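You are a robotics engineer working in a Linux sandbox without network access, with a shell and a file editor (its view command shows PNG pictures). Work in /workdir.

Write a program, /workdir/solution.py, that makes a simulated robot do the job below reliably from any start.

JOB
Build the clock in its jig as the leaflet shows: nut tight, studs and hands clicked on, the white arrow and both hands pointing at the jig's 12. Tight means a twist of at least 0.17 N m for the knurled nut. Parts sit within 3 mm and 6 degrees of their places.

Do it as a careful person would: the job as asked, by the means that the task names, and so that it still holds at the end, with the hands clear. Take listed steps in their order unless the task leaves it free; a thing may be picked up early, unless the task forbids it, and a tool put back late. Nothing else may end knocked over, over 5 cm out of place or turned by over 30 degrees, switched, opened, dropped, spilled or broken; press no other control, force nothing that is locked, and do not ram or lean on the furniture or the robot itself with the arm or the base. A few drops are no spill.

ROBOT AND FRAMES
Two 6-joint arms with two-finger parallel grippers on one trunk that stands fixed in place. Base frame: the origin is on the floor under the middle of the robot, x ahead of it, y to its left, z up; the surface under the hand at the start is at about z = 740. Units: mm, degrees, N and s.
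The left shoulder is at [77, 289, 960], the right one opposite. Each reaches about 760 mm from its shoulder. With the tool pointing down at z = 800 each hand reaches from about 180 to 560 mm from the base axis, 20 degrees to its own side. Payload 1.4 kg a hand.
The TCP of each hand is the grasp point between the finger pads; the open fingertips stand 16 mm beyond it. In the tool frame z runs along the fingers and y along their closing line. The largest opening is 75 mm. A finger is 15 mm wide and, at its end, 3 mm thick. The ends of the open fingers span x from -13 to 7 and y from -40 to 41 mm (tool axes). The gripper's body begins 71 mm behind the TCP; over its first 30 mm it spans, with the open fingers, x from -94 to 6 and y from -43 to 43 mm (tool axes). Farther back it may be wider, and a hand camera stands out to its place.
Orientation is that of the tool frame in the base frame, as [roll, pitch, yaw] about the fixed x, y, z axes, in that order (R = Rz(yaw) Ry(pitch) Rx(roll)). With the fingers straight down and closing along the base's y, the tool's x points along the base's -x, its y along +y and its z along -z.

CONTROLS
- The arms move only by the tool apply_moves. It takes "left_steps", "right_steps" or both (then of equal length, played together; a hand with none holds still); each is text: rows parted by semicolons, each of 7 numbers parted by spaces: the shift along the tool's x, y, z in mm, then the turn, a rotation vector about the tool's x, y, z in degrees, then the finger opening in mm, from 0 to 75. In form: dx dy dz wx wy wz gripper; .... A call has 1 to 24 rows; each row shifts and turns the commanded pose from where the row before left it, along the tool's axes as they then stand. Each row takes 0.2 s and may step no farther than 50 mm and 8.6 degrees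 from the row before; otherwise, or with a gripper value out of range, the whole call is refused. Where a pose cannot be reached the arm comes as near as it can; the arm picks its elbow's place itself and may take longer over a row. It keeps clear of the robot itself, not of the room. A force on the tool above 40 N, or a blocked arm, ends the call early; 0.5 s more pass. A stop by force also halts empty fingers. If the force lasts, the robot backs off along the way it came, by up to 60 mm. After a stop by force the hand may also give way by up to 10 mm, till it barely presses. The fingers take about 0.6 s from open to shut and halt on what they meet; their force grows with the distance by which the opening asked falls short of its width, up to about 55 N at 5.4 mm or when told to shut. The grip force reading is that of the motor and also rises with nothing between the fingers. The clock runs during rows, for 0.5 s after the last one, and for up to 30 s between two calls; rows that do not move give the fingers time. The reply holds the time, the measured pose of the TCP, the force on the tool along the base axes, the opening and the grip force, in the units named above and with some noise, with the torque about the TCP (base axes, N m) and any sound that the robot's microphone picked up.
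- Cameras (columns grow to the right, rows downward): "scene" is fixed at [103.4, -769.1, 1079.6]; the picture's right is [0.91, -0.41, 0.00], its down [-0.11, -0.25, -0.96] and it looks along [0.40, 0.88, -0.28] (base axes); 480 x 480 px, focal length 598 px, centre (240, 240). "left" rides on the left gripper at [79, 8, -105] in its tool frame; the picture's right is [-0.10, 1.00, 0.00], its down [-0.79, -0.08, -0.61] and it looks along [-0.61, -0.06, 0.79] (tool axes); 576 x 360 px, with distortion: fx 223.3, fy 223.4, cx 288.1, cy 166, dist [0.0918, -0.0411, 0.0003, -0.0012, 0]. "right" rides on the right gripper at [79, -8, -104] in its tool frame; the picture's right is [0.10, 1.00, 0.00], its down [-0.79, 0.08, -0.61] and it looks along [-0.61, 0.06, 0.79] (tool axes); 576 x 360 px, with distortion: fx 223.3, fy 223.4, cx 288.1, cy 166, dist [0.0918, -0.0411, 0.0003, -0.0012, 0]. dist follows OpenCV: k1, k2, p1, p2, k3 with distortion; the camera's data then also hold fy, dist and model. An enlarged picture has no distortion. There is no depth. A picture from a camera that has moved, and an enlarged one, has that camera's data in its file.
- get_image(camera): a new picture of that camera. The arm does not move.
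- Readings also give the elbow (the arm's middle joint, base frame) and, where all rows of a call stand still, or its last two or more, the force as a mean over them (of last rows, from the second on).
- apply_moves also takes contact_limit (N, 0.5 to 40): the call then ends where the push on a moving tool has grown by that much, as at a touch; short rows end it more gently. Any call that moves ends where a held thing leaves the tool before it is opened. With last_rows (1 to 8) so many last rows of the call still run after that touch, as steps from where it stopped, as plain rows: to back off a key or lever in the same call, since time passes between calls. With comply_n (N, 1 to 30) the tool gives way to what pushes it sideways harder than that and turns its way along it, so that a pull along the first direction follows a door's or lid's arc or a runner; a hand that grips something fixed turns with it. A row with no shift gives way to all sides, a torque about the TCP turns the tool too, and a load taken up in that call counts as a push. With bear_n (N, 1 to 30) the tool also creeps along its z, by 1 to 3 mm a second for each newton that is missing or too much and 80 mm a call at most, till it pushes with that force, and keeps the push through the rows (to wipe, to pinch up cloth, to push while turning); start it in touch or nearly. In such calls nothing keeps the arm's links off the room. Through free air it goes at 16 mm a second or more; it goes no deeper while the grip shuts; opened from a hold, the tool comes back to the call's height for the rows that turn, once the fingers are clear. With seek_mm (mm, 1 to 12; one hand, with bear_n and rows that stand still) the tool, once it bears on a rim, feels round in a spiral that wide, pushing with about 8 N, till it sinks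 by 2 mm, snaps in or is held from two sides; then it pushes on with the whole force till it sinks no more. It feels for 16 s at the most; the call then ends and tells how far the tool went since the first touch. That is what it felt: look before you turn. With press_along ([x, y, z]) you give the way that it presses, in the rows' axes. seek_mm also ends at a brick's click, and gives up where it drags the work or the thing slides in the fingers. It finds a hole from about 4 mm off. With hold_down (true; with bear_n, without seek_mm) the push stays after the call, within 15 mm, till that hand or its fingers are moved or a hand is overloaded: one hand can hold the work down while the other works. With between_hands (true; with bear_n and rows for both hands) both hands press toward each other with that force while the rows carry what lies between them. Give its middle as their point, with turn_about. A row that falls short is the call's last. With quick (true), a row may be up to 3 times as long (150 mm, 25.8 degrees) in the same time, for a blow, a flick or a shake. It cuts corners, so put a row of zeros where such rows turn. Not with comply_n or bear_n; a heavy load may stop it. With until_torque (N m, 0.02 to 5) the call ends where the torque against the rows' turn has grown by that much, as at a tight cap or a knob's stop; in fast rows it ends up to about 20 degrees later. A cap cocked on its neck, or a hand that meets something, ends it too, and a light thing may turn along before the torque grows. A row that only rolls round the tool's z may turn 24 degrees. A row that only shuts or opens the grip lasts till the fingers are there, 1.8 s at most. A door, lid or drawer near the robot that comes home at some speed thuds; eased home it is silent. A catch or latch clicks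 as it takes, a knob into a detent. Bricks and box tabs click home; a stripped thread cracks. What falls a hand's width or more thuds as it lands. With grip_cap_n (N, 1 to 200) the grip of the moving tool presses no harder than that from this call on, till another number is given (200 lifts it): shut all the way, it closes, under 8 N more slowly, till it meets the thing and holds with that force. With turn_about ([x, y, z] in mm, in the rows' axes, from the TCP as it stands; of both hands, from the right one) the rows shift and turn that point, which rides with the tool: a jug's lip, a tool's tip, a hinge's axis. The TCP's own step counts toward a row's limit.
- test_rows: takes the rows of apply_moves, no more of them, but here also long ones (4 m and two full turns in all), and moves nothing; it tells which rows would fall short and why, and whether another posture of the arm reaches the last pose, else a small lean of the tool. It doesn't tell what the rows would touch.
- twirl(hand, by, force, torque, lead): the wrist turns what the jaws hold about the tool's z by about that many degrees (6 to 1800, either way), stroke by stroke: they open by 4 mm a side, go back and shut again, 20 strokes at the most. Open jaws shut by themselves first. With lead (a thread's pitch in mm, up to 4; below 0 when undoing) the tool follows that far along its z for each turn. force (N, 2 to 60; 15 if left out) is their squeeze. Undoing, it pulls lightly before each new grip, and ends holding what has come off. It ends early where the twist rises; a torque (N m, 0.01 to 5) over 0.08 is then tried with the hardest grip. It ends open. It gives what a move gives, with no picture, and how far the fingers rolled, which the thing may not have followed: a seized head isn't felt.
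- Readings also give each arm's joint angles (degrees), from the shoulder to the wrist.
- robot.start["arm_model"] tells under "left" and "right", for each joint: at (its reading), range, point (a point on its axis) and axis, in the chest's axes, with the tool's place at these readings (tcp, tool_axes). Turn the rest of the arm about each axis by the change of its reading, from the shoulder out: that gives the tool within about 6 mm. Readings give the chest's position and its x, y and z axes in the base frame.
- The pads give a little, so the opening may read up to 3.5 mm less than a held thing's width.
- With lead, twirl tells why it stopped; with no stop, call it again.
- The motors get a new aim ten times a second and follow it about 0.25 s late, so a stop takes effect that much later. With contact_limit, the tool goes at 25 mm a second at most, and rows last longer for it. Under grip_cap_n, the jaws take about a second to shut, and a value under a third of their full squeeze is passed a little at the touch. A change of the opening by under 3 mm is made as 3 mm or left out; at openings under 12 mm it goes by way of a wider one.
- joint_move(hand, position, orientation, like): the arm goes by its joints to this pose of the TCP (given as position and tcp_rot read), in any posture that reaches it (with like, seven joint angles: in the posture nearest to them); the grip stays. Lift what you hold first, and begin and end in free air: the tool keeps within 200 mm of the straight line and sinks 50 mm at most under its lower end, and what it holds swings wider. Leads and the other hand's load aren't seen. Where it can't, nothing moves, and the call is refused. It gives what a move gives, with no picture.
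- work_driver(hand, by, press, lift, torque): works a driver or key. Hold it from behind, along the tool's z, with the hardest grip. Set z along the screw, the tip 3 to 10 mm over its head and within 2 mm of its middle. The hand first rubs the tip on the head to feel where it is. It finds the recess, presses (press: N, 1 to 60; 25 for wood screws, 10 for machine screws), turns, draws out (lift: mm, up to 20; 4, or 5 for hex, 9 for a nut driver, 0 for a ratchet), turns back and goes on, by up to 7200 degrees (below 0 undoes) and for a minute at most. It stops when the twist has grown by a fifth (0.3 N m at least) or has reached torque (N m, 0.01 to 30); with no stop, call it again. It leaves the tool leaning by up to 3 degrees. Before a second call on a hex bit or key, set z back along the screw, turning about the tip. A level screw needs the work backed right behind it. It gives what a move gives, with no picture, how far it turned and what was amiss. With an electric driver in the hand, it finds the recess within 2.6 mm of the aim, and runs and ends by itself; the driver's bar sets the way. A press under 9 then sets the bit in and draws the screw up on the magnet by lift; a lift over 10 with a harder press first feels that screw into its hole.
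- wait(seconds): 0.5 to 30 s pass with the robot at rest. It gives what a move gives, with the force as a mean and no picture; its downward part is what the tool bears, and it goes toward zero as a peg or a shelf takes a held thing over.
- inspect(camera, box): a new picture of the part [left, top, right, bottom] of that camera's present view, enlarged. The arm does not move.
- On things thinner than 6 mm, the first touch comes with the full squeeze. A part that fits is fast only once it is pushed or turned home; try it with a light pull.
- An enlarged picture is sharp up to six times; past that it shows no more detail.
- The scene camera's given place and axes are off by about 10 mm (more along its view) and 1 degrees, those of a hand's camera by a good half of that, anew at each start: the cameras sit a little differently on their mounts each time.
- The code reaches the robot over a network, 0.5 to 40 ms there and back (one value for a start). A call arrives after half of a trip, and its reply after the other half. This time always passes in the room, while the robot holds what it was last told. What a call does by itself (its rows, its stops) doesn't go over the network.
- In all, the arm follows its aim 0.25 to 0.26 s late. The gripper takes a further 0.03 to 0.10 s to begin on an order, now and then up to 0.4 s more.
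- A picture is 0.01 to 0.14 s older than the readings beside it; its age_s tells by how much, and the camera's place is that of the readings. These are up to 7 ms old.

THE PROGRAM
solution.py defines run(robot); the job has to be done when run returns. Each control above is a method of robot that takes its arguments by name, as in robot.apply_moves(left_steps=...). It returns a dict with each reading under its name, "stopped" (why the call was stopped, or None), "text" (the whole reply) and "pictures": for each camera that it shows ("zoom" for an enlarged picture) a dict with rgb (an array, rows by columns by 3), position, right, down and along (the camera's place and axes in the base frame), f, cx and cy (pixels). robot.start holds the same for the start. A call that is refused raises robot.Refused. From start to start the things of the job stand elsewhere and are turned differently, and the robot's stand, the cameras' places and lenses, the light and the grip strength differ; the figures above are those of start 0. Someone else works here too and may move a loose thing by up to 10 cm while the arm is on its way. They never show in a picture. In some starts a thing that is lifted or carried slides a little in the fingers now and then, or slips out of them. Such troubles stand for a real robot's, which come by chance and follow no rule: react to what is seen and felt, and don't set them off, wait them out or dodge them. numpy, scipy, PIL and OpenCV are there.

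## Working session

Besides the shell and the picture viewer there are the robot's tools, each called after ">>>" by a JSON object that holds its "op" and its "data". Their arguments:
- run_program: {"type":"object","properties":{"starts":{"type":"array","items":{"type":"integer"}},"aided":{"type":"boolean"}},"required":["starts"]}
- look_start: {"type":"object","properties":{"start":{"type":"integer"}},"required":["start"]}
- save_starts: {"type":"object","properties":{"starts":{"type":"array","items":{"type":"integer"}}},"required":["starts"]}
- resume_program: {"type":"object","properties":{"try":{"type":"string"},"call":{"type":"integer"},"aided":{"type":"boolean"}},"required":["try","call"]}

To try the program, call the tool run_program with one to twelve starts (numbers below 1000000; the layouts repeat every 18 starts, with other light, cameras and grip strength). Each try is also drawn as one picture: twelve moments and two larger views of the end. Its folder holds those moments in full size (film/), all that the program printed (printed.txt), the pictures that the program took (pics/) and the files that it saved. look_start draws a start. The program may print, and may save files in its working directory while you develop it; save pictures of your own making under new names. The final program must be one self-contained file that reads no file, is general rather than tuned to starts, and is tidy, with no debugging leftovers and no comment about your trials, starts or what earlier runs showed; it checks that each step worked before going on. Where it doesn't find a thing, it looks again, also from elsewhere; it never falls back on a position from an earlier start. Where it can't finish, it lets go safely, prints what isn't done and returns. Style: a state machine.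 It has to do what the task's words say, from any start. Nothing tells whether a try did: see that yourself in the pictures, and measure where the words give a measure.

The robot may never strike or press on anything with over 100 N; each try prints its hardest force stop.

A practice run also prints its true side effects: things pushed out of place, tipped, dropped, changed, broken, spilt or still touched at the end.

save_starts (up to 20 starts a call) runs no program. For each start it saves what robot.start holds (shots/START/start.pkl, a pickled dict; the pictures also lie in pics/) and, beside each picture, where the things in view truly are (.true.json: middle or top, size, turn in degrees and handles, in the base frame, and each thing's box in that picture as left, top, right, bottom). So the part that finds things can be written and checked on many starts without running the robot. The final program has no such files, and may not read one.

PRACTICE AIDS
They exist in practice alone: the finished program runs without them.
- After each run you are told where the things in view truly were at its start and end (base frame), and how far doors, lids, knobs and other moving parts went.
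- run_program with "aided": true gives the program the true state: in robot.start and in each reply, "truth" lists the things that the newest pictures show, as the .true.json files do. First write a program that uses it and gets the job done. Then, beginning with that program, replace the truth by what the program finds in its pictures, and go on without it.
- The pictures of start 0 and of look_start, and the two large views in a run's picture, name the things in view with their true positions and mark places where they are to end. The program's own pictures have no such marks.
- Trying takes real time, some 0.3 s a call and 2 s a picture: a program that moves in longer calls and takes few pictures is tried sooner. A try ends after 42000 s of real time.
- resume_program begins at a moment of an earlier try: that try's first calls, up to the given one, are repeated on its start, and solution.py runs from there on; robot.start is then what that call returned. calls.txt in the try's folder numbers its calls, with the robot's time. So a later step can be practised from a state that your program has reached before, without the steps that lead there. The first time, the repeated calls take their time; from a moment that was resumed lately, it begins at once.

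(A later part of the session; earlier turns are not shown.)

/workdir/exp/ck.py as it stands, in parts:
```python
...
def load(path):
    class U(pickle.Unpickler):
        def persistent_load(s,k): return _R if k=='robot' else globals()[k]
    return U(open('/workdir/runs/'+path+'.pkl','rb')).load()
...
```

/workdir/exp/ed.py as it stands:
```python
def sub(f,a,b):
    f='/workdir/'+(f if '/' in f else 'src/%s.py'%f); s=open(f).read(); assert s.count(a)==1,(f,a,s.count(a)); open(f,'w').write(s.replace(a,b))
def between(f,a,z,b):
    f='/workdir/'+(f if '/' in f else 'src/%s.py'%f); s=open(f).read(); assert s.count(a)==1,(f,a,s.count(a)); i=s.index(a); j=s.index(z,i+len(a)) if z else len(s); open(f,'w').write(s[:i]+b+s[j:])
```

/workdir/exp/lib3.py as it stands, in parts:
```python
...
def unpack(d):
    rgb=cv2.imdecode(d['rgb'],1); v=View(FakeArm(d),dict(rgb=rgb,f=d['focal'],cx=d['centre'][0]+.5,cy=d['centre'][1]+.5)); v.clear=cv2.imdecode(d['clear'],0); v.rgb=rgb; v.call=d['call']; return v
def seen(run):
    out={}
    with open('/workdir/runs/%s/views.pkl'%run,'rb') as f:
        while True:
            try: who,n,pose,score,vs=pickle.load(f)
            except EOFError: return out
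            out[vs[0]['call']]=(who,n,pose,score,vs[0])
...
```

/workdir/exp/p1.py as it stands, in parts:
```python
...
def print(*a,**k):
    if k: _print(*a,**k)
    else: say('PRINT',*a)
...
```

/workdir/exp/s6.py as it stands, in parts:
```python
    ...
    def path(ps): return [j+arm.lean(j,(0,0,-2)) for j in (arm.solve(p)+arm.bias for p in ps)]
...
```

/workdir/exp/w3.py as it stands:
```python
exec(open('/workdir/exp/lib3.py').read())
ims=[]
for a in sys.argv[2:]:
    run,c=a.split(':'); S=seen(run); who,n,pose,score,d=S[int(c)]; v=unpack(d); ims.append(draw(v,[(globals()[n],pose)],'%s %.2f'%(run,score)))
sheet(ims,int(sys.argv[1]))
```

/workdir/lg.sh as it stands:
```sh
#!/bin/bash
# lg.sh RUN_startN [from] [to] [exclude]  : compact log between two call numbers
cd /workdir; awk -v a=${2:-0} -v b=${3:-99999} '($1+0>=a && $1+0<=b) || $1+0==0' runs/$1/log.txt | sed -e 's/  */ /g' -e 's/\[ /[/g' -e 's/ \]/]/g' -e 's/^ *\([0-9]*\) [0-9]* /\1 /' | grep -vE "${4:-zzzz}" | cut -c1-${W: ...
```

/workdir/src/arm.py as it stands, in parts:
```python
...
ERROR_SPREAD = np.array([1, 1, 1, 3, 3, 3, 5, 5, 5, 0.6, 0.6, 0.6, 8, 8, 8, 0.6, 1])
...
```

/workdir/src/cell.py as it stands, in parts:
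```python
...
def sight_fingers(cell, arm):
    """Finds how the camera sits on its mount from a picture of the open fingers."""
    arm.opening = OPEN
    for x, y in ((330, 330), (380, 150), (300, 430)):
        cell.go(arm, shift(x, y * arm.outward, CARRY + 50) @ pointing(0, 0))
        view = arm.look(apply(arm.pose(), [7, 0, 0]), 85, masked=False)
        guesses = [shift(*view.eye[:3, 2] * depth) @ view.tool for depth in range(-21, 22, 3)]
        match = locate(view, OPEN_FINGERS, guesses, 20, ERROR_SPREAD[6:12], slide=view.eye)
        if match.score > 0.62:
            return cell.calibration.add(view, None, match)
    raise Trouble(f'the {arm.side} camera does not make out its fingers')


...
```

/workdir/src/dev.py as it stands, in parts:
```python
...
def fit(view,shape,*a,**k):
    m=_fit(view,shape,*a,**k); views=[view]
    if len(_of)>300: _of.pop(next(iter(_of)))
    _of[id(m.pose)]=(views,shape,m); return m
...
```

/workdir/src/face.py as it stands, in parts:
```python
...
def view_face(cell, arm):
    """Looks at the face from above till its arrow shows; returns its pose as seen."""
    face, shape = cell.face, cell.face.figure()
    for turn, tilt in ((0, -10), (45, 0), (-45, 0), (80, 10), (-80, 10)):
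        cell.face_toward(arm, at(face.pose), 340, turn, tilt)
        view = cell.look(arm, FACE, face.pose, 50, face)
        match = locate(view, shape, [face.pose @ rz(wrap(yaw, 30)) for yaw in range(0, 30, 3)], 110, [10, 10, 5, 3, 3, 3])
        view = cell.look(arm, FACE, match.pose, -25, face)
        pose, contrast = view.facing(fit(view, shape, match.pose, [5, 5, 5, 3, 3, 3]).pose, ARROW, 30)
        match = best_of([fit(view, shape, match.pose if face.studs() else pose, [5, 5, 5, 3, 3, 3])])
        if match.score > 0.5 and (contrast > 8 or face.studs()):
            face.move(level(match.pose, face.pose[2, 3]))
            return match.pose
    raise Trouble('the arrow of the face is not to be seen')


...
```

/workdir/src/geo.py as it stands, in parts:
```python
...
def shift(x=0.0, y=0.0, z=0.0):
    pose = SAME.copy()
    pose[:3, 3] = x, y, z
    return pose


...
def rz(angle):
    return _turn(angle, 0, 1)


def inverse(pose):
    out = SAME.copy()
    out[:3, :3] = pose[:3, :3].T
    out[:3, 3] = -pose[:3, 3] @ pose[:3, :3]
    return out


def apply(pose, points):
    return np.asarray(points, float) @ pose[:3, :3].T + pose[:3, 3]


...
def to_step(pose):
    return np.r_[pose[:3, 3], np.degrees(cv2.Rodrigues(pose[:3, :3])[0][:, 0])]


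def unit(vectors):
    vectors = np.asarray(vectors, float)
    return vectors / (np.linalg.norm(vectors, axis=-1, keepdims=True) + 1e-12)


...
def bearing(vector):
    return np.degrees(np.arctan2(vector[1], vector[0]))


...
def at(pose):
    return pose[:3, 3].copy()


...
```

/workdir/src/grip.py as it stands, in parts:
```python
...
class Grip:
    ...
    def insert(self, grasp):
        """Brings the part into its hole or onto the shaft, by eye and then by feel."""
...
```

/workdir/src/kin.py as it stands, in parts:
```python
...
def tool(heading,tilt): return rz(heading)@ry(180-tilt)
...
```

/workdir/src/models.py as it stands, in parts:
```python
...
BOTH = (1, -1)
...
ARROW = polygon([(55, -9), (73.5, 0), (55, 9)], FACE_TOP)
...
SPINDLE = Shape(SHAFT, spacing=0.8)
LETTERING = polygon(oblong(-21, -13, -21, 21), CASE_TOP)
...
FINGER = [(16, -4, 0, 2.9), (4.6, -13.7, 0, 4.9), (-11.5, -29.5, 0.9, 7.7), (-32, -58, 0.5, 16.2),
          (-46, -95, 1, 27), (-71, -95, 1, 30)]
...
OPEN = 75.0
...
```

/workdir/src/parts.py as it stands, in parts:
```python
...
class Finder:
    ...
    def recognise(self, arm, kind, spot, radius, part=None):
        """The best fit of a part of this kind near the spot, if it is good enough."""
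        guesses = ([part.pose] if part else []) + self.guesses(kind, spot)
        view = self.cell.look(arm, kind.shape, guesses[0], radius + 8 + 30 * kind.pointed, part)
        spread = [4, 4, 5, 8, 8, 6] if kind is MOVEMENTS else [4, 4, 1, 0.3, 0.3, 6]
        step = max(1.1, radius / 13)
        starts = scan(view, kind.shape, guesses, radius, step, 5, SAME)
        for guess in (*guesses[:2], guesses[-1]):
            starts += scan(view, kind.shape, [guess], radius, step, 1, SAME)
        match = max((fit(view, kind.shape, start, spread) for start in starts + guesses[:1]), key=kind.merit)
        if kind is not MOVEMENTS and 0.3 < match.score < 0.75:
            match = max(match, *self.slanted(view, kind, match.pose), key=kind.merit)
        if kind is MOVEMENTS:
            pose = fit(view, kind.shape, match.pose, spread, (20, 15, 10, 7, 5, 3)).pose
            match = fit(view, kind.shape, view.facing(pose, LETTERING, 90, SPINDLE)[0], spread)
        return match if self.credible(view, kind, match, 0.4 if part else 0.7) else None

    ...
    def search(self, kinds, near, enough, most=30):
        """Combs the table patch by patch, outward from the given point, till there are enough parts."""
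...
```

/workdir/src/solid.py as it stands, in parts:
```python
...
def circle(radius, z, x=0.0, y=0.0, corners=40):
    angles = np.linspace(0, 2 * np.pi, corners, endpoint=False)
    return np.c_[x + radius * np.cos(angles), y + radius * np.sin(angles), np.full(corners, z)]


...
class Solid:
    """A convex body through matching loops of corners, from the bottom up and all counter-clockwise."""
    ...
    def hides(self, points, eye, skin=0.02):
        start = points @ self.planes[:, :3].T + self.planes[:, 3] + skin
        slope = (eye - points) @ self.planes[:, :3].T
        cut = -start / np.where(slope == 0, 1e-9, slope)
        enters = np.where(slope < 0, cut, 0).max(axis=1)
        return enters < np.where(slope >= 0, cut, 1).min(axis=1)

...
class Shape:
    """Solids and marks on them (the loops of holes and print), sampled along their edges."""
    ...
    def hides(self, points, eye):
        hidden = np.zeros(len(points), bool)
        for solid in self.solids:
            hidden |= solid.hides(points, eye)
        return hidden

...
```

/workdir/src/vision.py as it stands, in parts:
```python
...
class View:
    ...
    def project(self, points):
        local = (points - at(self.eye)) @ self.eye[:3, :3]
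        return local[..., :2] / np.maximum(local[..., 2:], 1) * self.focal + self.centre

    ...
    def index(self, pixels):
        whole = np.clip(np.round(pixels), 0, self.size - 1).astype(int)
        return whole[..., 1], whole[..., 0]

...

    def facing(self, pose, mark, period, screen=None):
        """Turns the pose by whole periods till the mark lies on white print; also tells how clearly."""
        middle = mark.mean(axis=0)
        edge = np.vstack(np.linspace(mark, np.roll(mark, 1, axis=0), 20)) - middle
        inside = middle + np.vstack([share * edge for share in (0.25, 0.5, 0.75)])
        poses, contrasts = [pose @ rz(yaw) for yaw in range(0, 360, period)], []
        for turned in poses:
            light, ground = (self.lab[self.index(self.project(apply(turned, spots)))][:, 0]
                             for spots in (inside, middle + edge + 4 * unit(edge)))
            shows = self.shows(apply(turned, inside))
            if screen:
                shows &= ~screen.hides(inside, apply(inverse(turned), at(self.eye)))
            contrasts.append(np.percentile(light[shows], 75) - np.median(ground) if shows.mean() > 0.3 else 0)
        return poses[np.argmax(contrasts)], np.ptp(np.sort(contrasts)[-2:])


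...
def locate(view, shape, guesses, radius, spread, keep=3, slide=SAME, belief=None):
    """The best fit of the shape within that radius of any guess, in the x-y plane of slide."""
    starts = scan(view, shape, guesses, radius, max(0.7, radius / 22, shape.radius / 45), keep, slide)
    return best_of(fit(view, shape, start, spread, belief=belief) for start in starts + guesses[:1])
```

View /workdir/view/a.png

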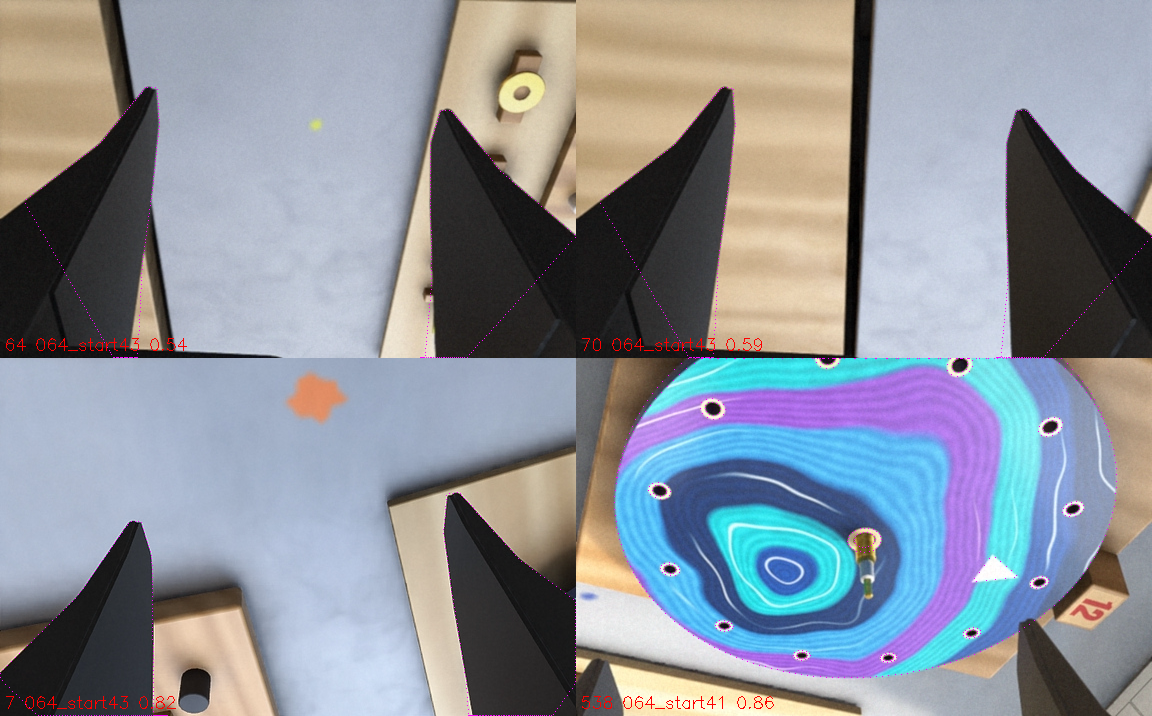

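```bash
cd /workdir && sed -n 86,102p src/models.py; cat src/solid.py | sed -n 40,96p; grep -n "ARROW\b\|LETTERING" src/models.py; cat src/calib.py
```

```text
WRIST = Shape([block(-90, 30, -30, 30, 43, 105), block(-32, 32, -45, 45, -32, 43)], spacing=15)
TIP = np.array([(7, 0, 16), (-4, 0, 16)], float)
OPEN = 75.0
OPEN_FINGERS = Shape([], [np.array([(7, side * (OPEN / 2 + outer), z) for z, _, _, outer in FINGER[3::-1]]
                                   + [(7, side * OPEN / 2, 16)]
                                   + [(x, side * (OPEN / 2 + inner), z) for z, x, inner, _ in FINGER[:4]])
                          for side in BOTH])


@functools.lru_cache(maxsize=None)
def gripper(gap):
    solids = []
    for side in BOTH:
        loops = [polygon(oblong(x, 7, side * (gap / 2 + inner), side * (gap / 2 + outer)), z)
                 for z, x, inner, outer in FINGER]
        solids += [Solid(lower, upper) for upper, lower in zip(loops, loops[1:])]
    return Shape(solids + HOUSING, spacing=8)
        return (points @ self.planes[:, :3].T + self.planes[:, 3]).max(axis=1)


def cylinder(radius, foot, top, x=0.0, y=0.0, corners=40):
    return Solid(circle(radius, foot, x, y, corners), circle(radius, top, x, y, corners), smooth=True)


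def prism(corners, foot, top):
    return Solid(polygon(corners, foot), polygon(corners, top))


def oblong(x0, x1, y0, y1):
    (x0, x1), (y0, y1) = sorted((x0, x1)), sorted((y0, y1))
    return [(x0, y0), (x1, y0), (x1, y1), (x0, y1)]


def block(x0, x1, y0, y1, foot, top):
    return prism(oblong(x0, x1, y0, y1), foot, top)


class Shape:
    """Solids and marks on them (the loops of holes and print), sampled along their edges."""

    def __init__(self, solids, marks=(), spacing=1.0):
        self.solids, self.marks = solids, marks
        self.corners = np.vstack([solid.corners for solid in solids] + list(marks))
        self.middle = (self.corners.min(axis=0) + self.corners.max(axis=0)) / 2
        self.radius = np.linalg.norm(self.corners - self.middle, axis=1).max()
        edges = [edge for solid in solids for edge in solid.edges()]
        for loop in marks:
            edges += [(a, b, UP, -UP, False) for a, b in zip(loop, np.roll(loop, -1, axis=0))]
        samples = []
        for a, b, first, second, smooth in edges:
            count = max(1, round(np.linalg.norm(b - a) / spacing))
            samples += [[*(a + (b - a) * (i + 0.5) / count), *unit(b - a), *first, *second, smooth]
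                        for i in range(count)]
        self.samples = np.array(samples)
        cloud = np.vstack([self.corners, self.samples[:, :3]])
        self.cloud = cloud[np.unique(np.round(cloud / 3), axis=0, return_index=True)[1]]

    def outline(self, eye):
        """The edge points that show from the eye, and their directions."""
        points, along, first, second, smooth = np.split(self.samples, [3, 6, 9, 12], axis=1)
        faces = [(normal * (eye - points)).sum(axis=1) > 0 for normal in (first, second)]
        shows = (faces[0] != faces[1]) | (faces[0] & (smooth[:, 0] == 0))
        points, along = points[shows], along[shows]
        shows = ~self.hides(points, eye)
        return points[shows], along[shows]

    def hides(self, points, eye):
        hidden = np.zeros(len(points), bool)
        for solid in self.solids:
            hidden |= solid.hides(points, eye)
        return hidden

    def distance(self, points):
        return np.min([solid.distance(points) for solid in self.solids], axis=0)
31:ARROW = polygon([(55, -9), (73.5, 0), (55, 9)], FACE_TOP)
34:    [ARROW, circle(4.35, FACE_TOP, corners=20), circle(7, FACE_TOP, corners=24)]
54:LETTERING = polygon(oblong(-21, -13, -21, 21), CASE_TOP)


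# ---------------------------------------------------------------- calibration

Sighting = collections.namedtuple('Sighting', 'arm joints landmark seen weight')


class Calibration:
    """Finds the errors of both arms, and the places of the landmarks, from pictures of them."""

    def __init__(self, arms):
        self.arms, self.sightings = arms, []

    def add(self, view, landmark, match):
        """A sighting of a landmark, or else of the fingers."""
        lever = np.eye(6)
        lever[:3, 3:] = np.radians(np.cross(np.eye(3), at(match.pose) - at(view.eye))).T
        wobble = np.diag(np.square([0.3] * 3 + [0.1] * 3)) * (1 if landmark else 0.01)
        doubt = np.linalg.inv(match.information + 1e-4 * np.eye(6)) + lever @ wobble @ lever.T
        weight = np.linalg.cholesky(np.linalg.inv(doubt)).T @ np.kron(np.eye(2), match.pose[:3, :3])
        self.sightings.append(Sighting(view.arm, view.joints, landmark, inverse(view.eye) @ match.pose, weight))
        self.solve()

    def misfit(self, sighting):
        arm = sighting.arm
        place = inverse(arm.pose(sighting.joints)) @ sighting.landmark.pose if sighting.landmark else SAME
        return sighting.weight @ to_step(inverse(arm.true_mount() @ sighting.seen) @ place)

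    def solve(self):
        places = {s.landmark: s.landmark.pose for s in self.sightings if s.landmark}
        split = len(self.arms) * len(ERROR_SPREAD)

        def residuals(values):
            for arm, errors in zip(self.arms, np.split(values[:split], len(self.arms))):
                arm.errors = errors.copy()
            for landmark, (x, y, yaw) in zip(places, values[split:].reshape(-1, 3)):
                landmark.pose = places[landmark] @ shift(x, y) @ rz(yaw)
            return np.concatenate([arm.errors / ERROR_SPREAD for arm in self.arms]
                                  + [self.misfit(sighting) for sighting in self.sightings])

        values = np.concatenate([arm.errors for arm in self.arms] + [np.zeros(3 * len(places))])
        now = residuals(values)
        rates = np.array([residuals(values + step) - now for step in 0.01 * np.eye(len(values))]).T / 0.01
        trust = np.ones(len(now))
        for _ in range(8):
            values = values - np.linalg.lstsq(rates * trust[:, None], now * trust, rcond=None)[0]
            now = residuals(values)
            trust[split:] = np.repeat((1 + np.square(now[split:]).reshape(-1, 6).sum(axis=1) / 30) ** -0.5, 6)

    def agreeing(self, arm):
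        return sum(s.arm is arm and np.linalg.norm(self.misfit(s)) < 9 for s in self.sightings)
```

```bash
cd /workdir && cat > /tmp/e1.py <<'EOF'
import sys; sys.path.insert(0,'/workdir/exp')
from ed import *
between('models','OPEN_FINGERS = Shape','\n\n\n@functools.lru_cache(maxsize=None)\ndef gripper','''FINGER_EDGE = np.array([(7, outer, z) for z, _, _, outer in FINGER[3::-1]] + [(7, 0, 16)]
                       + [(x, inner, z) for z, x, inner, _ in FINGER[:3]]) + [0, OPEN / 2, 0]
OPEN_FINGERS = Shape([], [np.vstack([FINGER_EDGE, FINGER_EDGE[-2:0:-1]]) * [1, side, 1] for side in BOTH])''')
EOF
python3 /tmp/e1.py; cat > exp/w4.py <<'EOF'
exec(open('/workdir/exp/lib3.py').read())
OLD = Shape([], [np.array([(7, side * (OPEN / 2 + outer), z) for z, _, _, outer in FINGER[3::-1]] + [(7, side * OPEN / 2, 16)] + [(x, side * (OPEN / 2 + inner), z) for z, x, inner, _ in FINGER[:4]]) for side in BOTH])
rows=[]; faces=[]
for run in sorted(glob.glob('runs/06[234]_*')+glob.glob('runs/057_*')+glob.glob('runs/055_*')):
    S=seen(run[5:])
    for c,(who,n,pose,score,d) in S.items():
        if who=='view_face' or (n=='MOVEMENT' and who=='recognise'): faces.append((run[5:],c,n,pose,score,d))
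        if who=='sight_fingers' and run>'runs/063':
            view=unpack(d); guesses = [shift(*view.eye[:3, 2] * depth) @ view.tool for depth in range(-21, 22, 3)]
            a,b=[locate(view, sh, guesses, 20, ERROR_SPREAD[6:12], slide=view.eye) for sh in (OLD,OPEN_FINGERS)]
            rows.append([a.score,b.score,b.seen,*to_step(inverse(a.pose)@b.pose)[:3],*(at(b.pose)-at(view.tool))@view.eye[:3,:3]])
pickle.dump(faces,open('/tmp/faces.pkl','wb'))
print(np.percentile(rows,[0,10,50,90,100],axis=0), len(faces))
EOF
python3 exp/w4.py
```

```text
[[  0.54   0.88   0.89  -0.06  -0.11  -0.2   -4.68 -11.2  -16.03]
 [  0.59   0.91   0.92  -0.05  -0.07  -0.07  -2.89 -11.18 -12.02]
 [  0.72   0.93   0.99  -0.02  -0.01   0.02   1.34  -0.35   0.19]
 [  0.81   0.95   1.     0.01   0.02   0.09   3.57   3.07   7.63]
 [  0.89   0.95   1.     0.03   0.05   0.15   5.28   7.72  14.94]] 672
```

```bash
cd /workdir && cat > /tmp/e1.py <<'EOF'
import sys; sys.path.insert(0,'/workdir/exp')
from ed import *
sub('cell','range(-21, 22, 3)]','range(-27, 28, 3)]')
sub('cell','if match.score > 0.62:','if match.score > 0.7:')
EOF
python3 /tmp/e1.py; cat > exp/w5.py <<'EOF'
exec(open('/workdir/exp/lib3.py').read())
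def con(self,pose,mark,period,screen,k,pct):
    middle = mark.mean(axis=0)
    edge = np.vstack(np.linspace(mark, np.roll(mark, 1, axis=0), 20)) - middle
    inside = middle + np.vstack([share * edge for share in (0.25, 0.5, 0.75)])
    out=[]
    for turned in [pose @ rz(yaw) for yaw in range(0, 360, period)]:
        light, ground = (self.lab[self.index(self.project(apply(turned, spots)))] for spots in (inside, middle + edge + 4 * unit(edge)))
        light,ground=(c[:,0]-k*np.hypot(c[:,1],c[:,2]) for c in (light,ground))
        shows = self.shows(apply(turned, inside))
        if screen: shows &= ~screen.hides(inside, apply(inverse(turned), at(self.eye)))
        out.append(np.percentile(light[shows], pct) - np.median(ground) if shows.mean() > 0.3 else 0)
    o=np.argsort(out); return [o[-1],out[o[-1]],out[o[-2]]]
R=[];M=[];names=[]
for run,c,n,pose,score,d in pickle.load(open('/tmp/faces.pkl','rb')):
    v=unpack(d)
    if n=='MOVEMENT':
        if score>.55: M.append(con(v,pose,LETTERING,90,SPINDLE,0,75)+con(v,pose,LETTERING,90,SPINDLE,1,75))
    elif score>.7: R.append(con(v,pose,ARROW,30,None,0,75)+con(v,pose,ARROW,30,None,1,75)+con(v,pose,ARROW,30,None,1,25)); names.append((run,c))
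R=np.array(R);M=np.array(M)
for X in (R,M):
  for i in range(0,X.shape[1],3): print(len(X),'best',np.percentile(X[:,i+1],[0,1,5,50]),'second',np.percentile(X[:,i+2],[50,95,99,100]),'diff',np.percentile(X[:,i+1]-X[:,i+2],[0,1,5,50]))
for i in np.argsort(R[:,7]-R[:,8])[:12]: print(names[i],R[i])
EOF
python3 exp/w5.py
```

```text
542 best [12.17 14.6  17.45 33.76] second [13.21 19.08 23.85 25.78] diff [ 0.16  1.65  4.58 20.33]
542 best [12.22 29.85 34.49 61.39] second [17.22 26.49 29.29 37.34] diff [ 0.07 15.61 22.6  43.42]
542 best [ 5.35  9.72 31.94 58.49] second [ 6.7  14.04 17.75 20.82] diff [ 0.5   7.09 28.5  51.65]
104 best [ 6.77  8.45 10.28 21.86] second [1.   4.25 5.32 7.35] diff [ 2.78  4.73  7.93 19.86]
104 best [ 7.77  8.46 11.17 21.03] second [1.37 4.37 5.83 7.78] diff [ 2.37  5.41  7.96 19.3 ]
('063_start2', 1636) [ 0.   12.17  7.79  0.   25.71  7.66  1.    6.19  5.69]
('063_start1', 1628) [ 0.   16.73 14.06  0.   12.22 12.15  1.    9.69  7.19]
('063_start2', 1637) [ 0.   13.42  8.82  0.   30.64 11.9   1.    8.16  5.33]
('057_start11', 2729) [ 0.   37.79 14.42  0.   45.8  13.37  1.    6.04  2.3 ]
('057_start11', 2730) [ 0.   40.41 12.9   0.   53.34 17.34  1.    5.35  1.24]
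('063_start1', 1629) [ 0.   17.44 15.49  2.   17.36 15.27  1.   12.84  5.92]
('064_start36', 1588) [ 0.   20.65  9.55  0.   40.08 11.93  1.    9.76  2.41]
('057_start17', 2440) [ 0.   24.55 12.18  0.   18.33 13.16  1.    9.97  2.53]
('057_start17', 2441) [ 0.   24.14 12.54  2.   14.31 13.47  1.    9.17  1.67]
('064_start36', 1589) [ 0.   22.38 11.    0.   48.97 16.21  1.   12.95  1.85]
('055_start2', 390) [11.   14.59  6.96 11.   29.67  7.08 11.   27.96  5.53]
('055_start2', 367) [ 0.   15.51  7.61  0.   31.41  7.34  0.   30.21  6.33]
```

```bash
cd /workdir && cat > /tmp/e1.py <<'EOF'
import sys; sys.path.insert(0,'/workdir/exp')
from ed import *
between('vision','    def facing(','\n\n\n# score','''    def whiteness(self, points):
        colours = self.lab[self.index(self.project(points))]
        return colours[:, 0] - np.hypot(colours[:, 1], colours[:, 2])

    def facing(self, pose, mark, period, inked, screen=None):
        """Turns the pose by whole periods till that share of the mark lies on white; also tells how clearly."""
        middle = mark.mean(axis=0)
        edge = np.vstack(np.linspace(mark, np.roll(mark, 1, axis=0), 20)) - middle
        inside = middle + np.vstack([share * edge for share in (0.25, 0.5, 0.75)])
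        poses, contrasts = [pose @ rz(yaw) for yaw in range(0, 360, period)], []
        for turned in poses:
            light, ground = (self.whiteness(apply(turned, spots)) for spots in (inside, middle + edge + 4 * unit(edge)))
            shows = self.shows(apply(turned, inside))
            if screen:
                shows &= ~screen.hides(inside, apply(inverse(turned), at(self.eye)))
            contrasts.append(np.quantile(light[shows], 1 - inked) - np.median(ground) if shows.mean() > 0.3 else 0)
        return poses[np.argmax(contrasts)], np.ptp(np.sort(contrasts)[-2:])''')
sub('parts','LETTERING, 90, SPINDLE','LETTERING, 90, 0.25, SPINDLE')
sub('face','ARROW, 30)','ARROW, 30, 0.75)')
sub('face','contrast > 8 or','contrast > 12 or')
EOF
python3 /tmp/e1.py; ./lg.sh 064_start42 290 420 | grep -A70 "STATE GASKET" | cut -c1-150 | grep -v "see look"
```

```text
291 == checkpoint STATE GASKET real 397 cpu 39
291 == checkpoint install gasket real 397 cpu 39
291 plan gasket [415.4 -214.2 756.9] y1 l0 r@[415. -214. 757.] h21 t10 > r@[365. 45. 740.] h50 t10 > l@[365. 45. 740.] h-40 t10 > l@[535. 143. 778.] h
297 recognise gasket True 0.76/0.66/1.00 [416.2 -213.4 756.6] y-141 l0.1
297 plan gasket [416.2 -213.4 756.6] y-141 l0 r@[416. -213. 757.] h19 t10 > r@[365. 45. 740.] h50 t10 > l@[365. 45. 740.] h-40 t10 > l@[535. 143. 778.
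297 LEG gasket l0 r@[416. -213. 757.] h19 t10 > r@[365. 45. 740.] h50 t10 
298 opening 40 r [398.6 -201.8 852.2] F [-0.02 0.19 -0.02] gap 41.0
301 reach r [-1.5 0.2 -0.5] F [1.2 0.4 -0.9] gap 41.0
303 reach r [-0.2 -0.9 -0.8] F [-2.1 0.2 0.1] gap 41.0
305 opening 0 r [416.5 -213.7 770.1] F [-1.02 -0.35 0.42] gap 23.2
310 held vs plan [-0.9 0. 0.4] [-0. 1. 0.]
311 reach r [-1.1 -0.6 -2.9] F [0.7 -0.1 0.] gap 23.2
312 LOWER 3.6 r [-0. 0.8 1.5] F [-2. -1.7 4.6] gap 23.2
314 opening 40 r [366.9 42.5 759.8] F [0.29 0.09 -0.25] gap 40.3
315 plan True gasket [365.8 45.6 745.8] y-110 l0 l@[366. 46. 746.] h-40 t10 > l@[535. 143. 778.] h-22 t10 movement
315 plan gasket [365.8 45.6 745.8] y-110 l0 l@[366. 46. 746.] h-40 t10 > l@[535. 143. 778.] h-22 t10 movement
321 recognise gasket True 0.73/0.65/1.00 [365.2 44.7 739.7] y-1 l0.1
321 plan gasket [365.2 44.7 739.7] y-1 l0 l@[365. 45. 740.] h-41 t10 > l@[535. 143. 778.] h-22 t10 movement
321 LEG gasket l0 l@[365. 45. 740.] h-41 t10 > l@[535. 143. 778.] h-22 t10 movement
322 opening 40 l [343.3 81.5 873.5] F [0.05 -0.34 -0.03] gap 41.0
325 reach l [-1. -0.6 -0.3] F [-0.4 -0.3 -0.8] gap 41.0
327 reach l [0.1 1.5 -0.4] F [-0.1 0.5 -0.4] gap 41.0
329 LOWER 5.2 l [366.3 44.9 758.8] F [-0.5 0.9 5.5] gap 41.0
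330 opening 0 l [366.4 45.2 758.7] F [-0.78 1.04 6.19] gap 24.3
334 reach l [-1.8 0.7 -1.5] F [2.4 -1.2 -0.1] gap 23.9
335 held vs plan [0.3 -0.3 3.3] [-0. 0.5 -0.]
336 see refit MOVEMENT 0.68/0.72 [537.6 141.3 757.9] yaw -1.3 lean 0.4
338 reach l [-0.3 -0.2 -0.6] F [-0.7 0.1 0.6] gap 23.9
339 LOWER 9.1 l [3.1 -0.8 42.] F [-5.5 1. 4.] gap 23.9
340 settle work_in [0 0 0] l [4.5 -0.6 8.6] F [0.2 -0.3 1.8] gap 23.9
341 stir l [5.2 -2.8 -3.1] F [-0.5 0.5 0.6] gap 23.9
342 settle work_in [0 0 0] l [7.6 -2.8 5.9] F [-0.6 -0.1 0.8] gap 23.9
343 stir l [6.7 2.8 -9.7] F [-0.3 0.2 0.7] gap 23.9
344 settle work_in [0 0 0] l [7.3 -0.9 -1.8] F [1.3 0.8 0.3] gap 23.9
345 settle work_in [0 0 0] l [7.3 -1.2 3.8] F [1.9 -1. 2.] gap 23.9
345 WORKED gasket 0.0 l [7.3 -1.2 13.5] F [1.9 -1. 2.] gap 23.9
347 opening 40 l [546.7 140.7 810.6] F [0.47 -0.33 0.32] gap 41.0
349 see refit MOVEMENT 0.59/0.86 [537.1 142.7 758.4] yaw -1.5 lean 0.2
350 see misfit GASKET 0.16/0.65 [537.1 142.7 776.6] yaw -1.4 lean 0.2
350 MISFIT gasket None
354 reach l [0.5 -0.4 1.5] F [2. -0.7 0.8] gap 41.0
355 opening 0 l [538.7 142.1 813.] F [0.03 0.22 1.24] gap 20.9
357 opening 40 l [540. 141.5 813.2] F [-0.35 0.08 0.02] gap 40.7
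359 see refit MOVEMENT 0.69/0.89 [537.9 140.5 758.4] yaw -1.8 lean 0.4
360 see misfit GASKET 0.18/0.65 [538. 140.5 776.6] yaw -1.8 lean 0.4
363 see refit MOVEMENT 0.58/0.89 [539. 140.1 758.6] yaw -1.8 lean 0.4
364 see misfit GASKET 0.19/0.63 [539. 140. 774.5] yaw -1.8 lean 0.4
367 see refit MOVEMENT 0.71/0.84 [537. 142.7 759.5] yaw -2.1 lean 0.4
368 see misfit GASKET 0.17/0.64 [536.9 142.9 775.2] yaw -2.0 lean 0.4
371 see refit MOVEMENT 0.60/0.87 [536.5 141.6 759.1] yaw -2.0 lean 1.2
372 see misfit GASKET 0.19/0.45 [536.1 141.3 772.1] yaw -2.1 lean 1.2
372 MISFIT gasket None
372 MISFIT gasket None
372 MISFIT gasket None
372 MISFIT gasket None
372 plan gasket [547.8 139.1 790.7] y18 l0 l@[548. 139. 791.] h-22 t17 > l@[537. 142. 778.] h-22 t15 movement
375 recognise gasket False 0.23/0.06/0.92 [552.1 135.2 762.] y0 l0.0
378 recognise gasket False 0.27/0.11/1.00 [560.4 125.1 761.9] y-1 l0.0
```

```bash
cd /workdir && python3 exp/w3.py 3 064_start42:335 064_start42:336 064_start42:350 064_start42:360 064_start42:368 064_start42:372; grep -h -B6 "WORKED gasket" runs/06[234]_*/log.txt runs/05[57]_*/log.txt | grep LOWER | cut -c12-90 | tr -s ' '
```

```text
 LOWER -2.1 l [-1.2 -0.7 30.9] F [ 1.8 -0.9 0.8] gap 26.7
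 LOWER -2.4 l [-1.9 -0.5 30.6] F [-0.4 0. -0.2] gap 25.9
 LOWER -1.5 l [-1.3 0.7 31.6] F [-2.2 0.3 0.2] gap 26.8
 LOWER -1.8 l [-1.9 -1.2 31.3] F [-3.2 -0.2 0.5] gap 26.8
 LOWER -0.2 l [-2.4 -0.4 32.8] F [-4.8 2.6 0.2] gap 26.6
 LOWER -0.2 l [-0.4 0.4 32.8] F [-2.5 0.7 0.7] gap 26.1
 LOWER -0.7 l [-1. 2.1 32.3] F [-1.1 0.8 -0.5] gap 26.8
 LOWER -2.5 l [ 0.1 0. 30.5] F [-3.1 1.1 -0.1] gap 25.2
 LOWER -0.1 l [-0.3 -0.1 33. ] F [-1.7 0.5 0.7] gap 26.0
 LOWER -1.0 l [-1.4 -0.4 32. ] F [-4.6 2.1 0.4] gap 25.6
 LOWER -1.4 l [-2. 1.3 31.7] F [-2. 1.4 0.6] gap 26.8
 LOWER 0.3 l [-2. 0.4 33.3] F [ 1.5 -0.6 -0.1] gap 26.2
 LOWER -1.4 l [-2.2 0.6 31.6] F [-0.4 0.2 -0.1] gap 26.8
 LOWER -0.2 l [-0.8 0.5 32.9] F [-1.3 0.4 0.8] gap 25.9
 LOWER -1.6 l [-2.9 -0.2 31.5] F [-4.6 1.5 -0.1] gap 26.6
 LOWER -0.6 l [-0.8 -0.1 32.4] F [-1.4 0.5 0.9] gap 26.7
 LOWER 1.9 l [-1.1 0.4 34.9] F [-6. 1.4 -1. ] gap 25.2
 LOWER 6.9 r [-1.5 -0.2 40. ] F [-0.9 0.4 1. ] gap 24.4
 LOWER -1.0 l [-0.9 0. 32. ] F [ 1.3 -0.2 0.7] gap 26.3
 LOWER 6.4 l [ 1.6 -0.4 39.5] F [-1.5 1.4 2.9] gap 23.4
 LOWER -2.5 l [-1.3 0.7 30.5] F [-6.4 1.3 -0.6] gap 25.5
 LOWER -1.0 l [-1.8 0.9 32. ] F [-1.4 1. 0.6] gap 27.0
 LOWER -1.2 l [-1.7 0.4 31.8] F [-5.4 1.8 -0.2] gap 25.8
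 LOWER -1.8 r [-1.3 -2.6 31.2] F [-0.2 0.7 0.3] gap 26.9
 LOWER -1.3 l [-1.3 -0.8 31.7] F [-3.6 0.1 0. ] gap 25.5
 LOWER -1.1 l [-1.7 1.1 31.9] F [-1.4 0.6 -0.4] gap 25.7
 LOWER -0.2 l [-0.9 0. 32.8] F [-1.1 -0.3 0.4] gap 26.7
 LOWER -1.7 l [-2.1 -0.2 31.4] F [-0.7 0.1 0.2] gap 26.9
 LOWER -3.4 l [-3. -0.4 29.6] F [-2.4 0.5 1. ] gap 26.6
 LOWER 7.9 l [ 3. 0.3 41. ] F [-1.9 -0.8 5.6] gap 23.7
```

View /workdir/view/a.png

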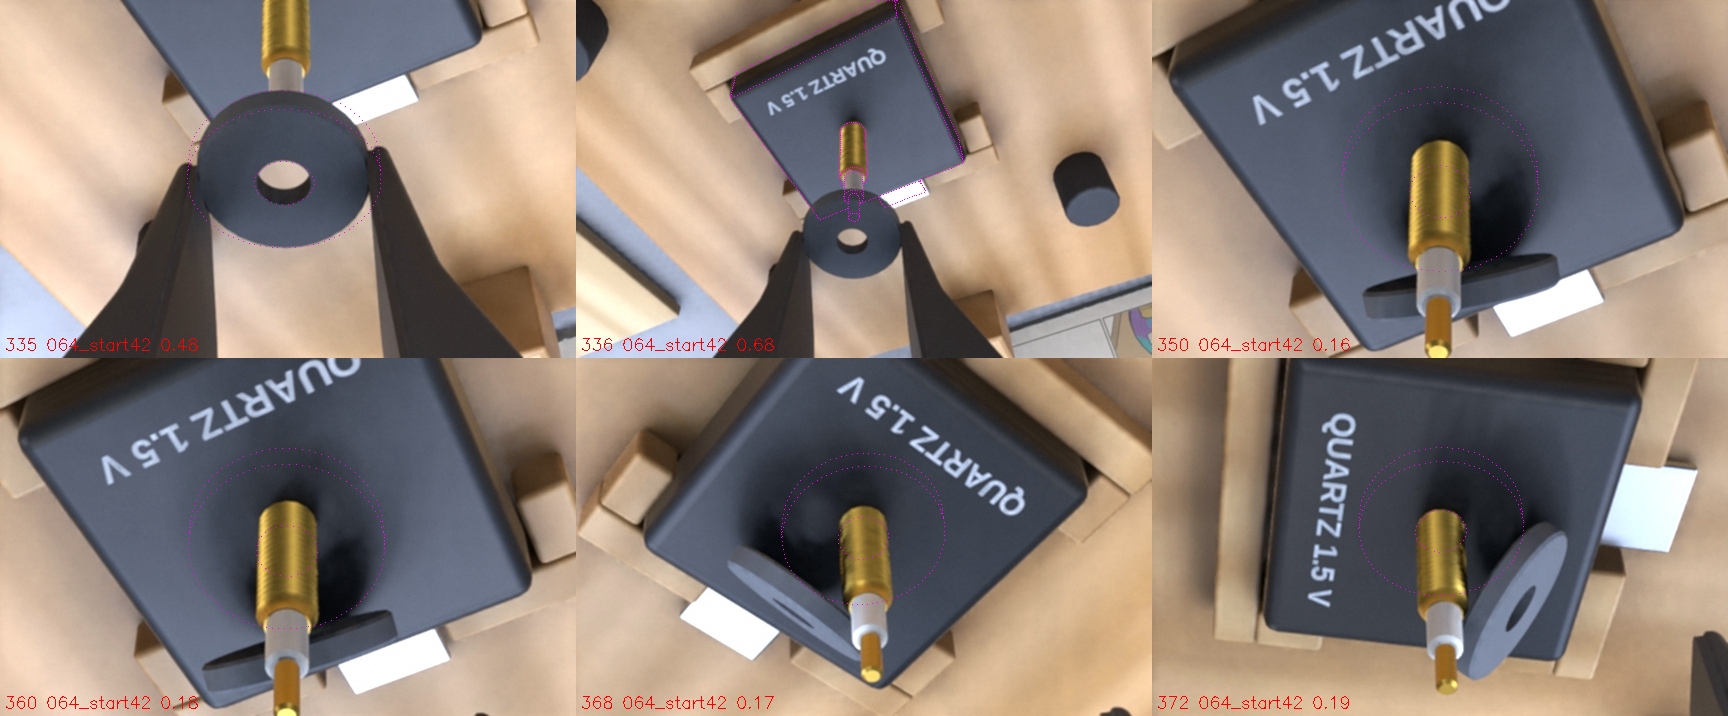

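```bash
cd /workdir && cat > exp/w6.py <<'EOF'
import re,sys,glob,numpy as np
for kind in sys.argv[1].split(','):
  rows=[]
  for f in sorted(sum([glob.glob('/workdir/runs/%s_start*/log.txt'%r) for r in sys.argv[2:]],[])):
    leg=None
    for l in open(f):
        if ' LEG ' in l: leg=l.split(' LEG ')[1].strip(); low=None
        elif leg and leg.startswith(kind):
            if 'see look' in l: see=l.split()[0]+' '+l.split()[5]
            if 'held vs' in l: held=re.search(r'\[(.*?)\]',l).group(0); hs=see
            if 'LOWER' in l: low=l.split('LOWER')[1].split()[0]
            if 'WORKED' in l: rows.append((l.split()[-1],f.split('/')[-2],hs,'z'+re.search(r'(\d+)\.\]',leg).group(1),held,'low',low,'W',l.split()[4],re.search(r'\[(.*?)\]',l).group(0)))
  print(kind)
  if kind=='gasket':
    for r in sorted(rows): print(' '.join(' '.join(r).split()))
  else: print('low',sorted(float(r[6]) for r in rows),'\nlat',sorted(round(float(np.hypot(*np.array(r[-1][1:-1].split(),float)[:2])),1) for r in rows))
EOF
python3 exp/w6.py gasket,washer,nut 055 057 062 063 064
```

```text
gasket
22.4 057_start9 628 0.34/0.81 z757 [ 4.8 -0.2 3.7] low 3.5 W 0.0 [-0.1 3.6 12.2]
23.7 057_start9 619 0.61/0.73 z757 [ 2.5 -0.3 3.6] low 7.9 W 38.6 [ 3.2 -0.2 38.7]
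23.9 064_start42 335 0.48/0.74 z740 [ 0.3 -0.3 3.3] low 9.1 W 0.0 [ 7.3 -1.2 13.5]
25.7 057_start13 334 0.65/0.65 z756 [ 1.1 -0.1 1.8] low -1.1 W 0.0 [ 0.7 0.2 12.7]
25.8 057_start10 368 0.54/0.77 z740 [ 0.9 -0.1 3.5] low -1.2 W 0.0 [ 0.5 0. 14. ]
25.8 064_start39 410 0.49/0.74 z740 [ 1.7 -0.2 1.7] low -1.0 W 0.0 [ 1.3 0.5 12.6]
25.9 055_start6 398 0.70/0.62 z756 [ 3.4 0.1 -1.9] low 6.4 W 0.0 [-0.8 -0. 14.7]
25.9 064_start52 456 0.50/0.72 z740 [ 0.1 -0.3 2.2] low -0.2 W 0.0 [ 1.4 0.3 13.5]
26.0 055_start4 292 0.60/0.62 z756 [ 3. -0.4 -2.5] low 7.3 W 0.0 [-0.8 -1.5 8.8]
26.0 057_start12 352 0.63/0.62 z757 [0.1 0.1 1.5] low -1.3 W 0.0 [ 1. -0.2 9.2]
26.0 064_start36 402 0.58/0.78 z740 [1.7 0. 3.2] low -0.1 W 0.0 [ 0.8 -0.5 15.5]
26.1 063_start1 285 0.60/0.59 z757 [-3.3 -0.2 0.3] low -0.2 W 0.0 [ 0.8 -0.3 10.5]
26.2 062_start15 380 0.52/0.63 z757 [-0.4 0.1 2.1] low -2.4 W 0.0 [ 0.2 -0.2 9.9]
26.2 064_start41 449 0.54/0.73 z740 [0.8 0.2 2. ] low 0.3 W 0.0 [-0.1 -0.3 15.1]
26.3 055_start2 308 0.68/0.79 z740 [ 0.9 -0.3 3.1] low 1.9 W 0.0 [ 1.3 0.2 15.4]
26.3 055_start7 422 0.51/0.73 z740 [ 1.2 -0.4 1.4] low -2.5 W 0.0 [-0.2 -0.7 15.3]
26.3 063_start2 335 0.65/0.79 z740 [ 1.2 -0.2 2.8] low -2.5 W 0.0 [0.6 0.3 8.5]
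26.6 055_start0 395 0.52/0.73 z740 [0.6 0.3 2.1] low -1.6 W 0.0 [-0.1 -1.3 9.3]
26.6 055_start5 397 0.63/0.79 z740 [ 1.8 -0.3 1.6] low -1.0 W 0.0 [-0.2 -0.6 7.1]
26.6 063_start0 399 0.53/0.75 z740 [1.3 0.1 2.1] low -0.2 W 0.0 [-0.8 -0.5 8.3]
26.7 055_start1 367 0.56/0.61 z757 [-1. -0.3 -0.1] low -0.6 W 0.0 [ 1.7 -0.7 11.4]
26.7 062_start13 336 0.43/0.77 z749 [ 1.1 -0.2 2.8] low -2.1 W 0.0 [-0.8 0.7 15.7]
26.8 057_start17 382 0.35/0.73 z740 [1.4 0.5 0.9] low -3.4 W 0.0 [ 0.3 1.2 11.9]
26.8 063_start16 371 0.43/0.72 z740 [ 0.9 -0.2 1.3] low -0.7 W 0.0 [ 0. -0.2 10.7]
26.8 064_start44 310 0.56/0.64 z757 [-0.9 -0.1 2.1] low -1.4 W 0.0 [ 0.5 -0.1 11.2]
26.9 055_start3 327 0.63/0.61 z757 [-0.5 -0.1 0.5] low 6.9 W 0.0 [-0.7 -0.6 6.8]
26.9 057_start11 339 0.56/0.62 z757 [-2.9 -0.1 0.9] low -1.8 W 0.0 [-0.4 -1.5 11.2]
26.9 057_start15 375 0.54/0.62 z757 [-1.7 -0.3 0.2] low -1.7 W 0.0 [-0.2 -0.8 8.7]
27.0 055_start8 323 0.60/0.71 z757 [ 1. -0.2 3. ] low -1.0 W 0.0 [ 0.9 0.1 14.8]
27.0 057_start14 410 0.64/0.65 z756 [-3.4 -0.1 1.2] low -0.2 W 0.0 [ 0.4 -1.5 11.7]
27.0 062_start16 375 0.44/0.70 z740 [-0.3 -0.2 2.1] low -1.5 W 0.0 [ 1.1 -0.1 11.1]
27.0 062_start9 689 0.53/0.69 z740 [-1. 0. 2.1] low -1.8 W 0.0 [ 0.7 -0. 9.1]
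27.0 064_start40 582 0.46/0.72 z740 [ 0.4 -0. 1.7] low -1.4 W 0.0 [0.2 0.2 9. ]
27.2 057_start16 435 0.55/0.63 z757 [-1.6 0.2 0.6] low 7.3 W 0.0 [-2.7 -3.7 11.9]
washer
low [-3.4, -2.7, -2.5, -2.3, -2.1, -1.7, -1.5, -1.2, -1.0, -1.0, -1.0, -0.9, -0.9, -0.8, -0.8, -0.6, -0.6, 0.1, 0.1, 0.1, 0.1, 0.9, 0.9, 1.2, 1.4, 1.9, 2.2, 7.0] 
lat [0.2, 0.3, 0.3, 0.4, 0.4, 0.5, 0.5, 0.6, 0.6, 0.7, 0.7, 0.7, 0.7, 0.7, 0.8, 0.8, 0.8, 0.9, 0.9, 1.0, 1.1, 1.2, 1.3, 1.6, 1.7, 2.2, 2.6, 9.8]
nut
low [-3.6, -2.8, -2.8, -2.7, -2.3, -2.0, -1.6, -1.3, -1.0, -1.0, -0.9, -0.7, -0.5, -0.4, -0.3, -0.3, -0.3, -0.1, 0.3, 0.6, 1.6, 2.0, 2.8, 4.9, 6.6] 
lat [0.2, 0.4, 0.5, 0.5, 0.5, 0.5, 0.6, 0.6, 0.6, 0.7, 0.7, 0.8, 0.8, 0.8, 0.8, 0.8, 0.9, 1.0, 1.1, 1.2, 1.2, 1.3, 1.5, 1.7, 1.8]
```

```bash
cd /workdir && grep -n "def ring" -A4 src/models.py; sed -n 1,39p src/solid.py | grep -v '^$' | head -24; cat > exp/w7.py <<'EOF'
exec(open('/workdir/exp/lib3.py').read())
def oval(sx,sy,hole=True):
    k=np.array([sx,sy,1]); return Shape([Solid(circle(14,0,corners=40)*k,circle(14,4,corners=40)*k,smooth=True)],[circle(4.35,4)*(k if hole else 1)],spacing=.7)
for run,c in (('057_start9',619),('064_start42',335),('057_start10',368),('064_start39',410),('064_start36',402),('064_start40',582),('063_start16',371)):
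    who,n,pose,score,d=seen(run)[c]; v=unpack(d); ax=pose@rz(bearing((inverse(pose)@v.tool)[:,1])-90); print(run,d['gap'],end=' ')
    for sx,sy in ((1,1),(1,.96),(1,.92),(1,.88),(1.02,.92),(1.04,.88)):
        m=fit(v,oval(sx,sy),ax,[2,.4,2,.5,3,.1],belief=ax); print('| %.2f'%m.score,((at(m.pose)-at(pose))@v.tool[:3,:3])[::2].round(1),end=' ')
    print()
EOF
python3 exp/w7.py
```

```text
58:def ring(radius, bore, height, *more):
59-    return Shape([cylinder(radius, 0, height, corners=48), *more], [circle(bore, height, corners=32)], 0.8)
60-
61-
62-def stud(*profile):
# ---------------------------------------------------------------- shapes
def circle(radius, z, x=0.0, y=0.0, corners=40):
    angles = np.linspace(0, 2 * np.pi, corners, endpoint=False)
    return np.c_[x + radius * np.cos(angles), y + radius * np.sin(angles), np.full(corners, z)]
def polygon(corners, z):
    return np.c_[np.array(corners, float), np.full(len(corners), z)]
class Solid:
    """A convex body through matching loops of corners, from the bottom up and all counter-clockwise."""
    def __init__(self, *loops, smooth=False):
        self.loops, self.smooth, self.corners = np.array(loops), smooth, np.vstack(loops)
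        self.planes = np.unique(ConvexHull(self.corners).equations.round(6), axis=0)
    def edges(self):
        """Each edge as: its ends, the normals of its two faces, whether it shows only in outline."""
        loops, ahead = self.loops, np.roll(self.loops, -1, axis=1)
        sides = unit(np.cross(ahead[:-1] - loops[:-1], loops[1:] - loops[:-1]))
        for k, i in np.ndindex(loops.shape[:2]):
            below, above = [-UP, *sides[:, i], UP][k:k + 2]
            yield loops[k, i], ahead[k, i], below, above, 0 < k < len(sides)
            if k < len(sides):
                yield loops[k, i], loops[k + 1, i], above, sides[k, i - 1], self.smooth
    def hides(self, points, eye, skin=0.02):
        start = points @ self.planes[:, :3].T + self.planes[:, 3] + skin
        slope = (eye - points) @ self.planes[:, :3].T
        cut = -start / np.where(slope == 0, 1e-9, slope)
057_start9 23.7 | 0.61 [-0.5  0.7] | 0.69 [-0.9  1.3] | 0.83 [-1.3  1.9] | 0.88 [-0.4  0.7] | 0.84 [-1.4  1.9] | 0.88 [-0.5  0.8] 
064_start42 23.9 | 0.48 [-0.4  0.7] | 0.56 [-0.5  0.8] | 0.69 [-0.5  0.8] | 0.70 [ 0.4 -0.5] | 0.69 [-0.7  1. ] | 0.69 [ 0.2 -0.3] 
057_start10 23.2 | 0.55 [-0.5  0.8] | 0.71 [-0.6  0.8] | 0.82 [-0.1  0.2] | 0.84 [ 0.6 -0.9] | 0.83 [-0.1  0.3] | 0.82 [ 0.4 -0.5] 
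064_start39 22.9 | 0.48 [-0.3  0.6] | 0.58 [-0.5  0.8] | 0.71 [-0.5  0.9] | 0.78 [ 0.3 -0.4] | 0.74 [-0.7  1.2] | 0.77 [ 0.1 -0. ] 
064_start36 23.2 | 0.58 [-0.5  0.8] | 0.71 [-0.6  0.9] | 0.81 [0. 0.] | 0.81 [ 0.8 -1.1] | 0.82 [-0.1  0.2] | 0.79 [ 0.6 -0.7] 
064_start40 24.0 | 0.46 [-0.3  0.5] | 0.56 [-0.5  0.8] | 0.70 [-0.5  0.8] | 0.72 [ 0.4 -0.6] | 0.71 [-0.6  0.9] | 0.71 [ 0.2 -0.3] 
063_start16 23.8 | 0.43 [-0.4  0.6] | 0.52 [-0.7  1. ] | 0.67 [-0.8  1.2] | 0.71 [ 0.1 -0.1] | 0.68 [-1.   1.4] | 0.70 [-0.1  0.2] 
```

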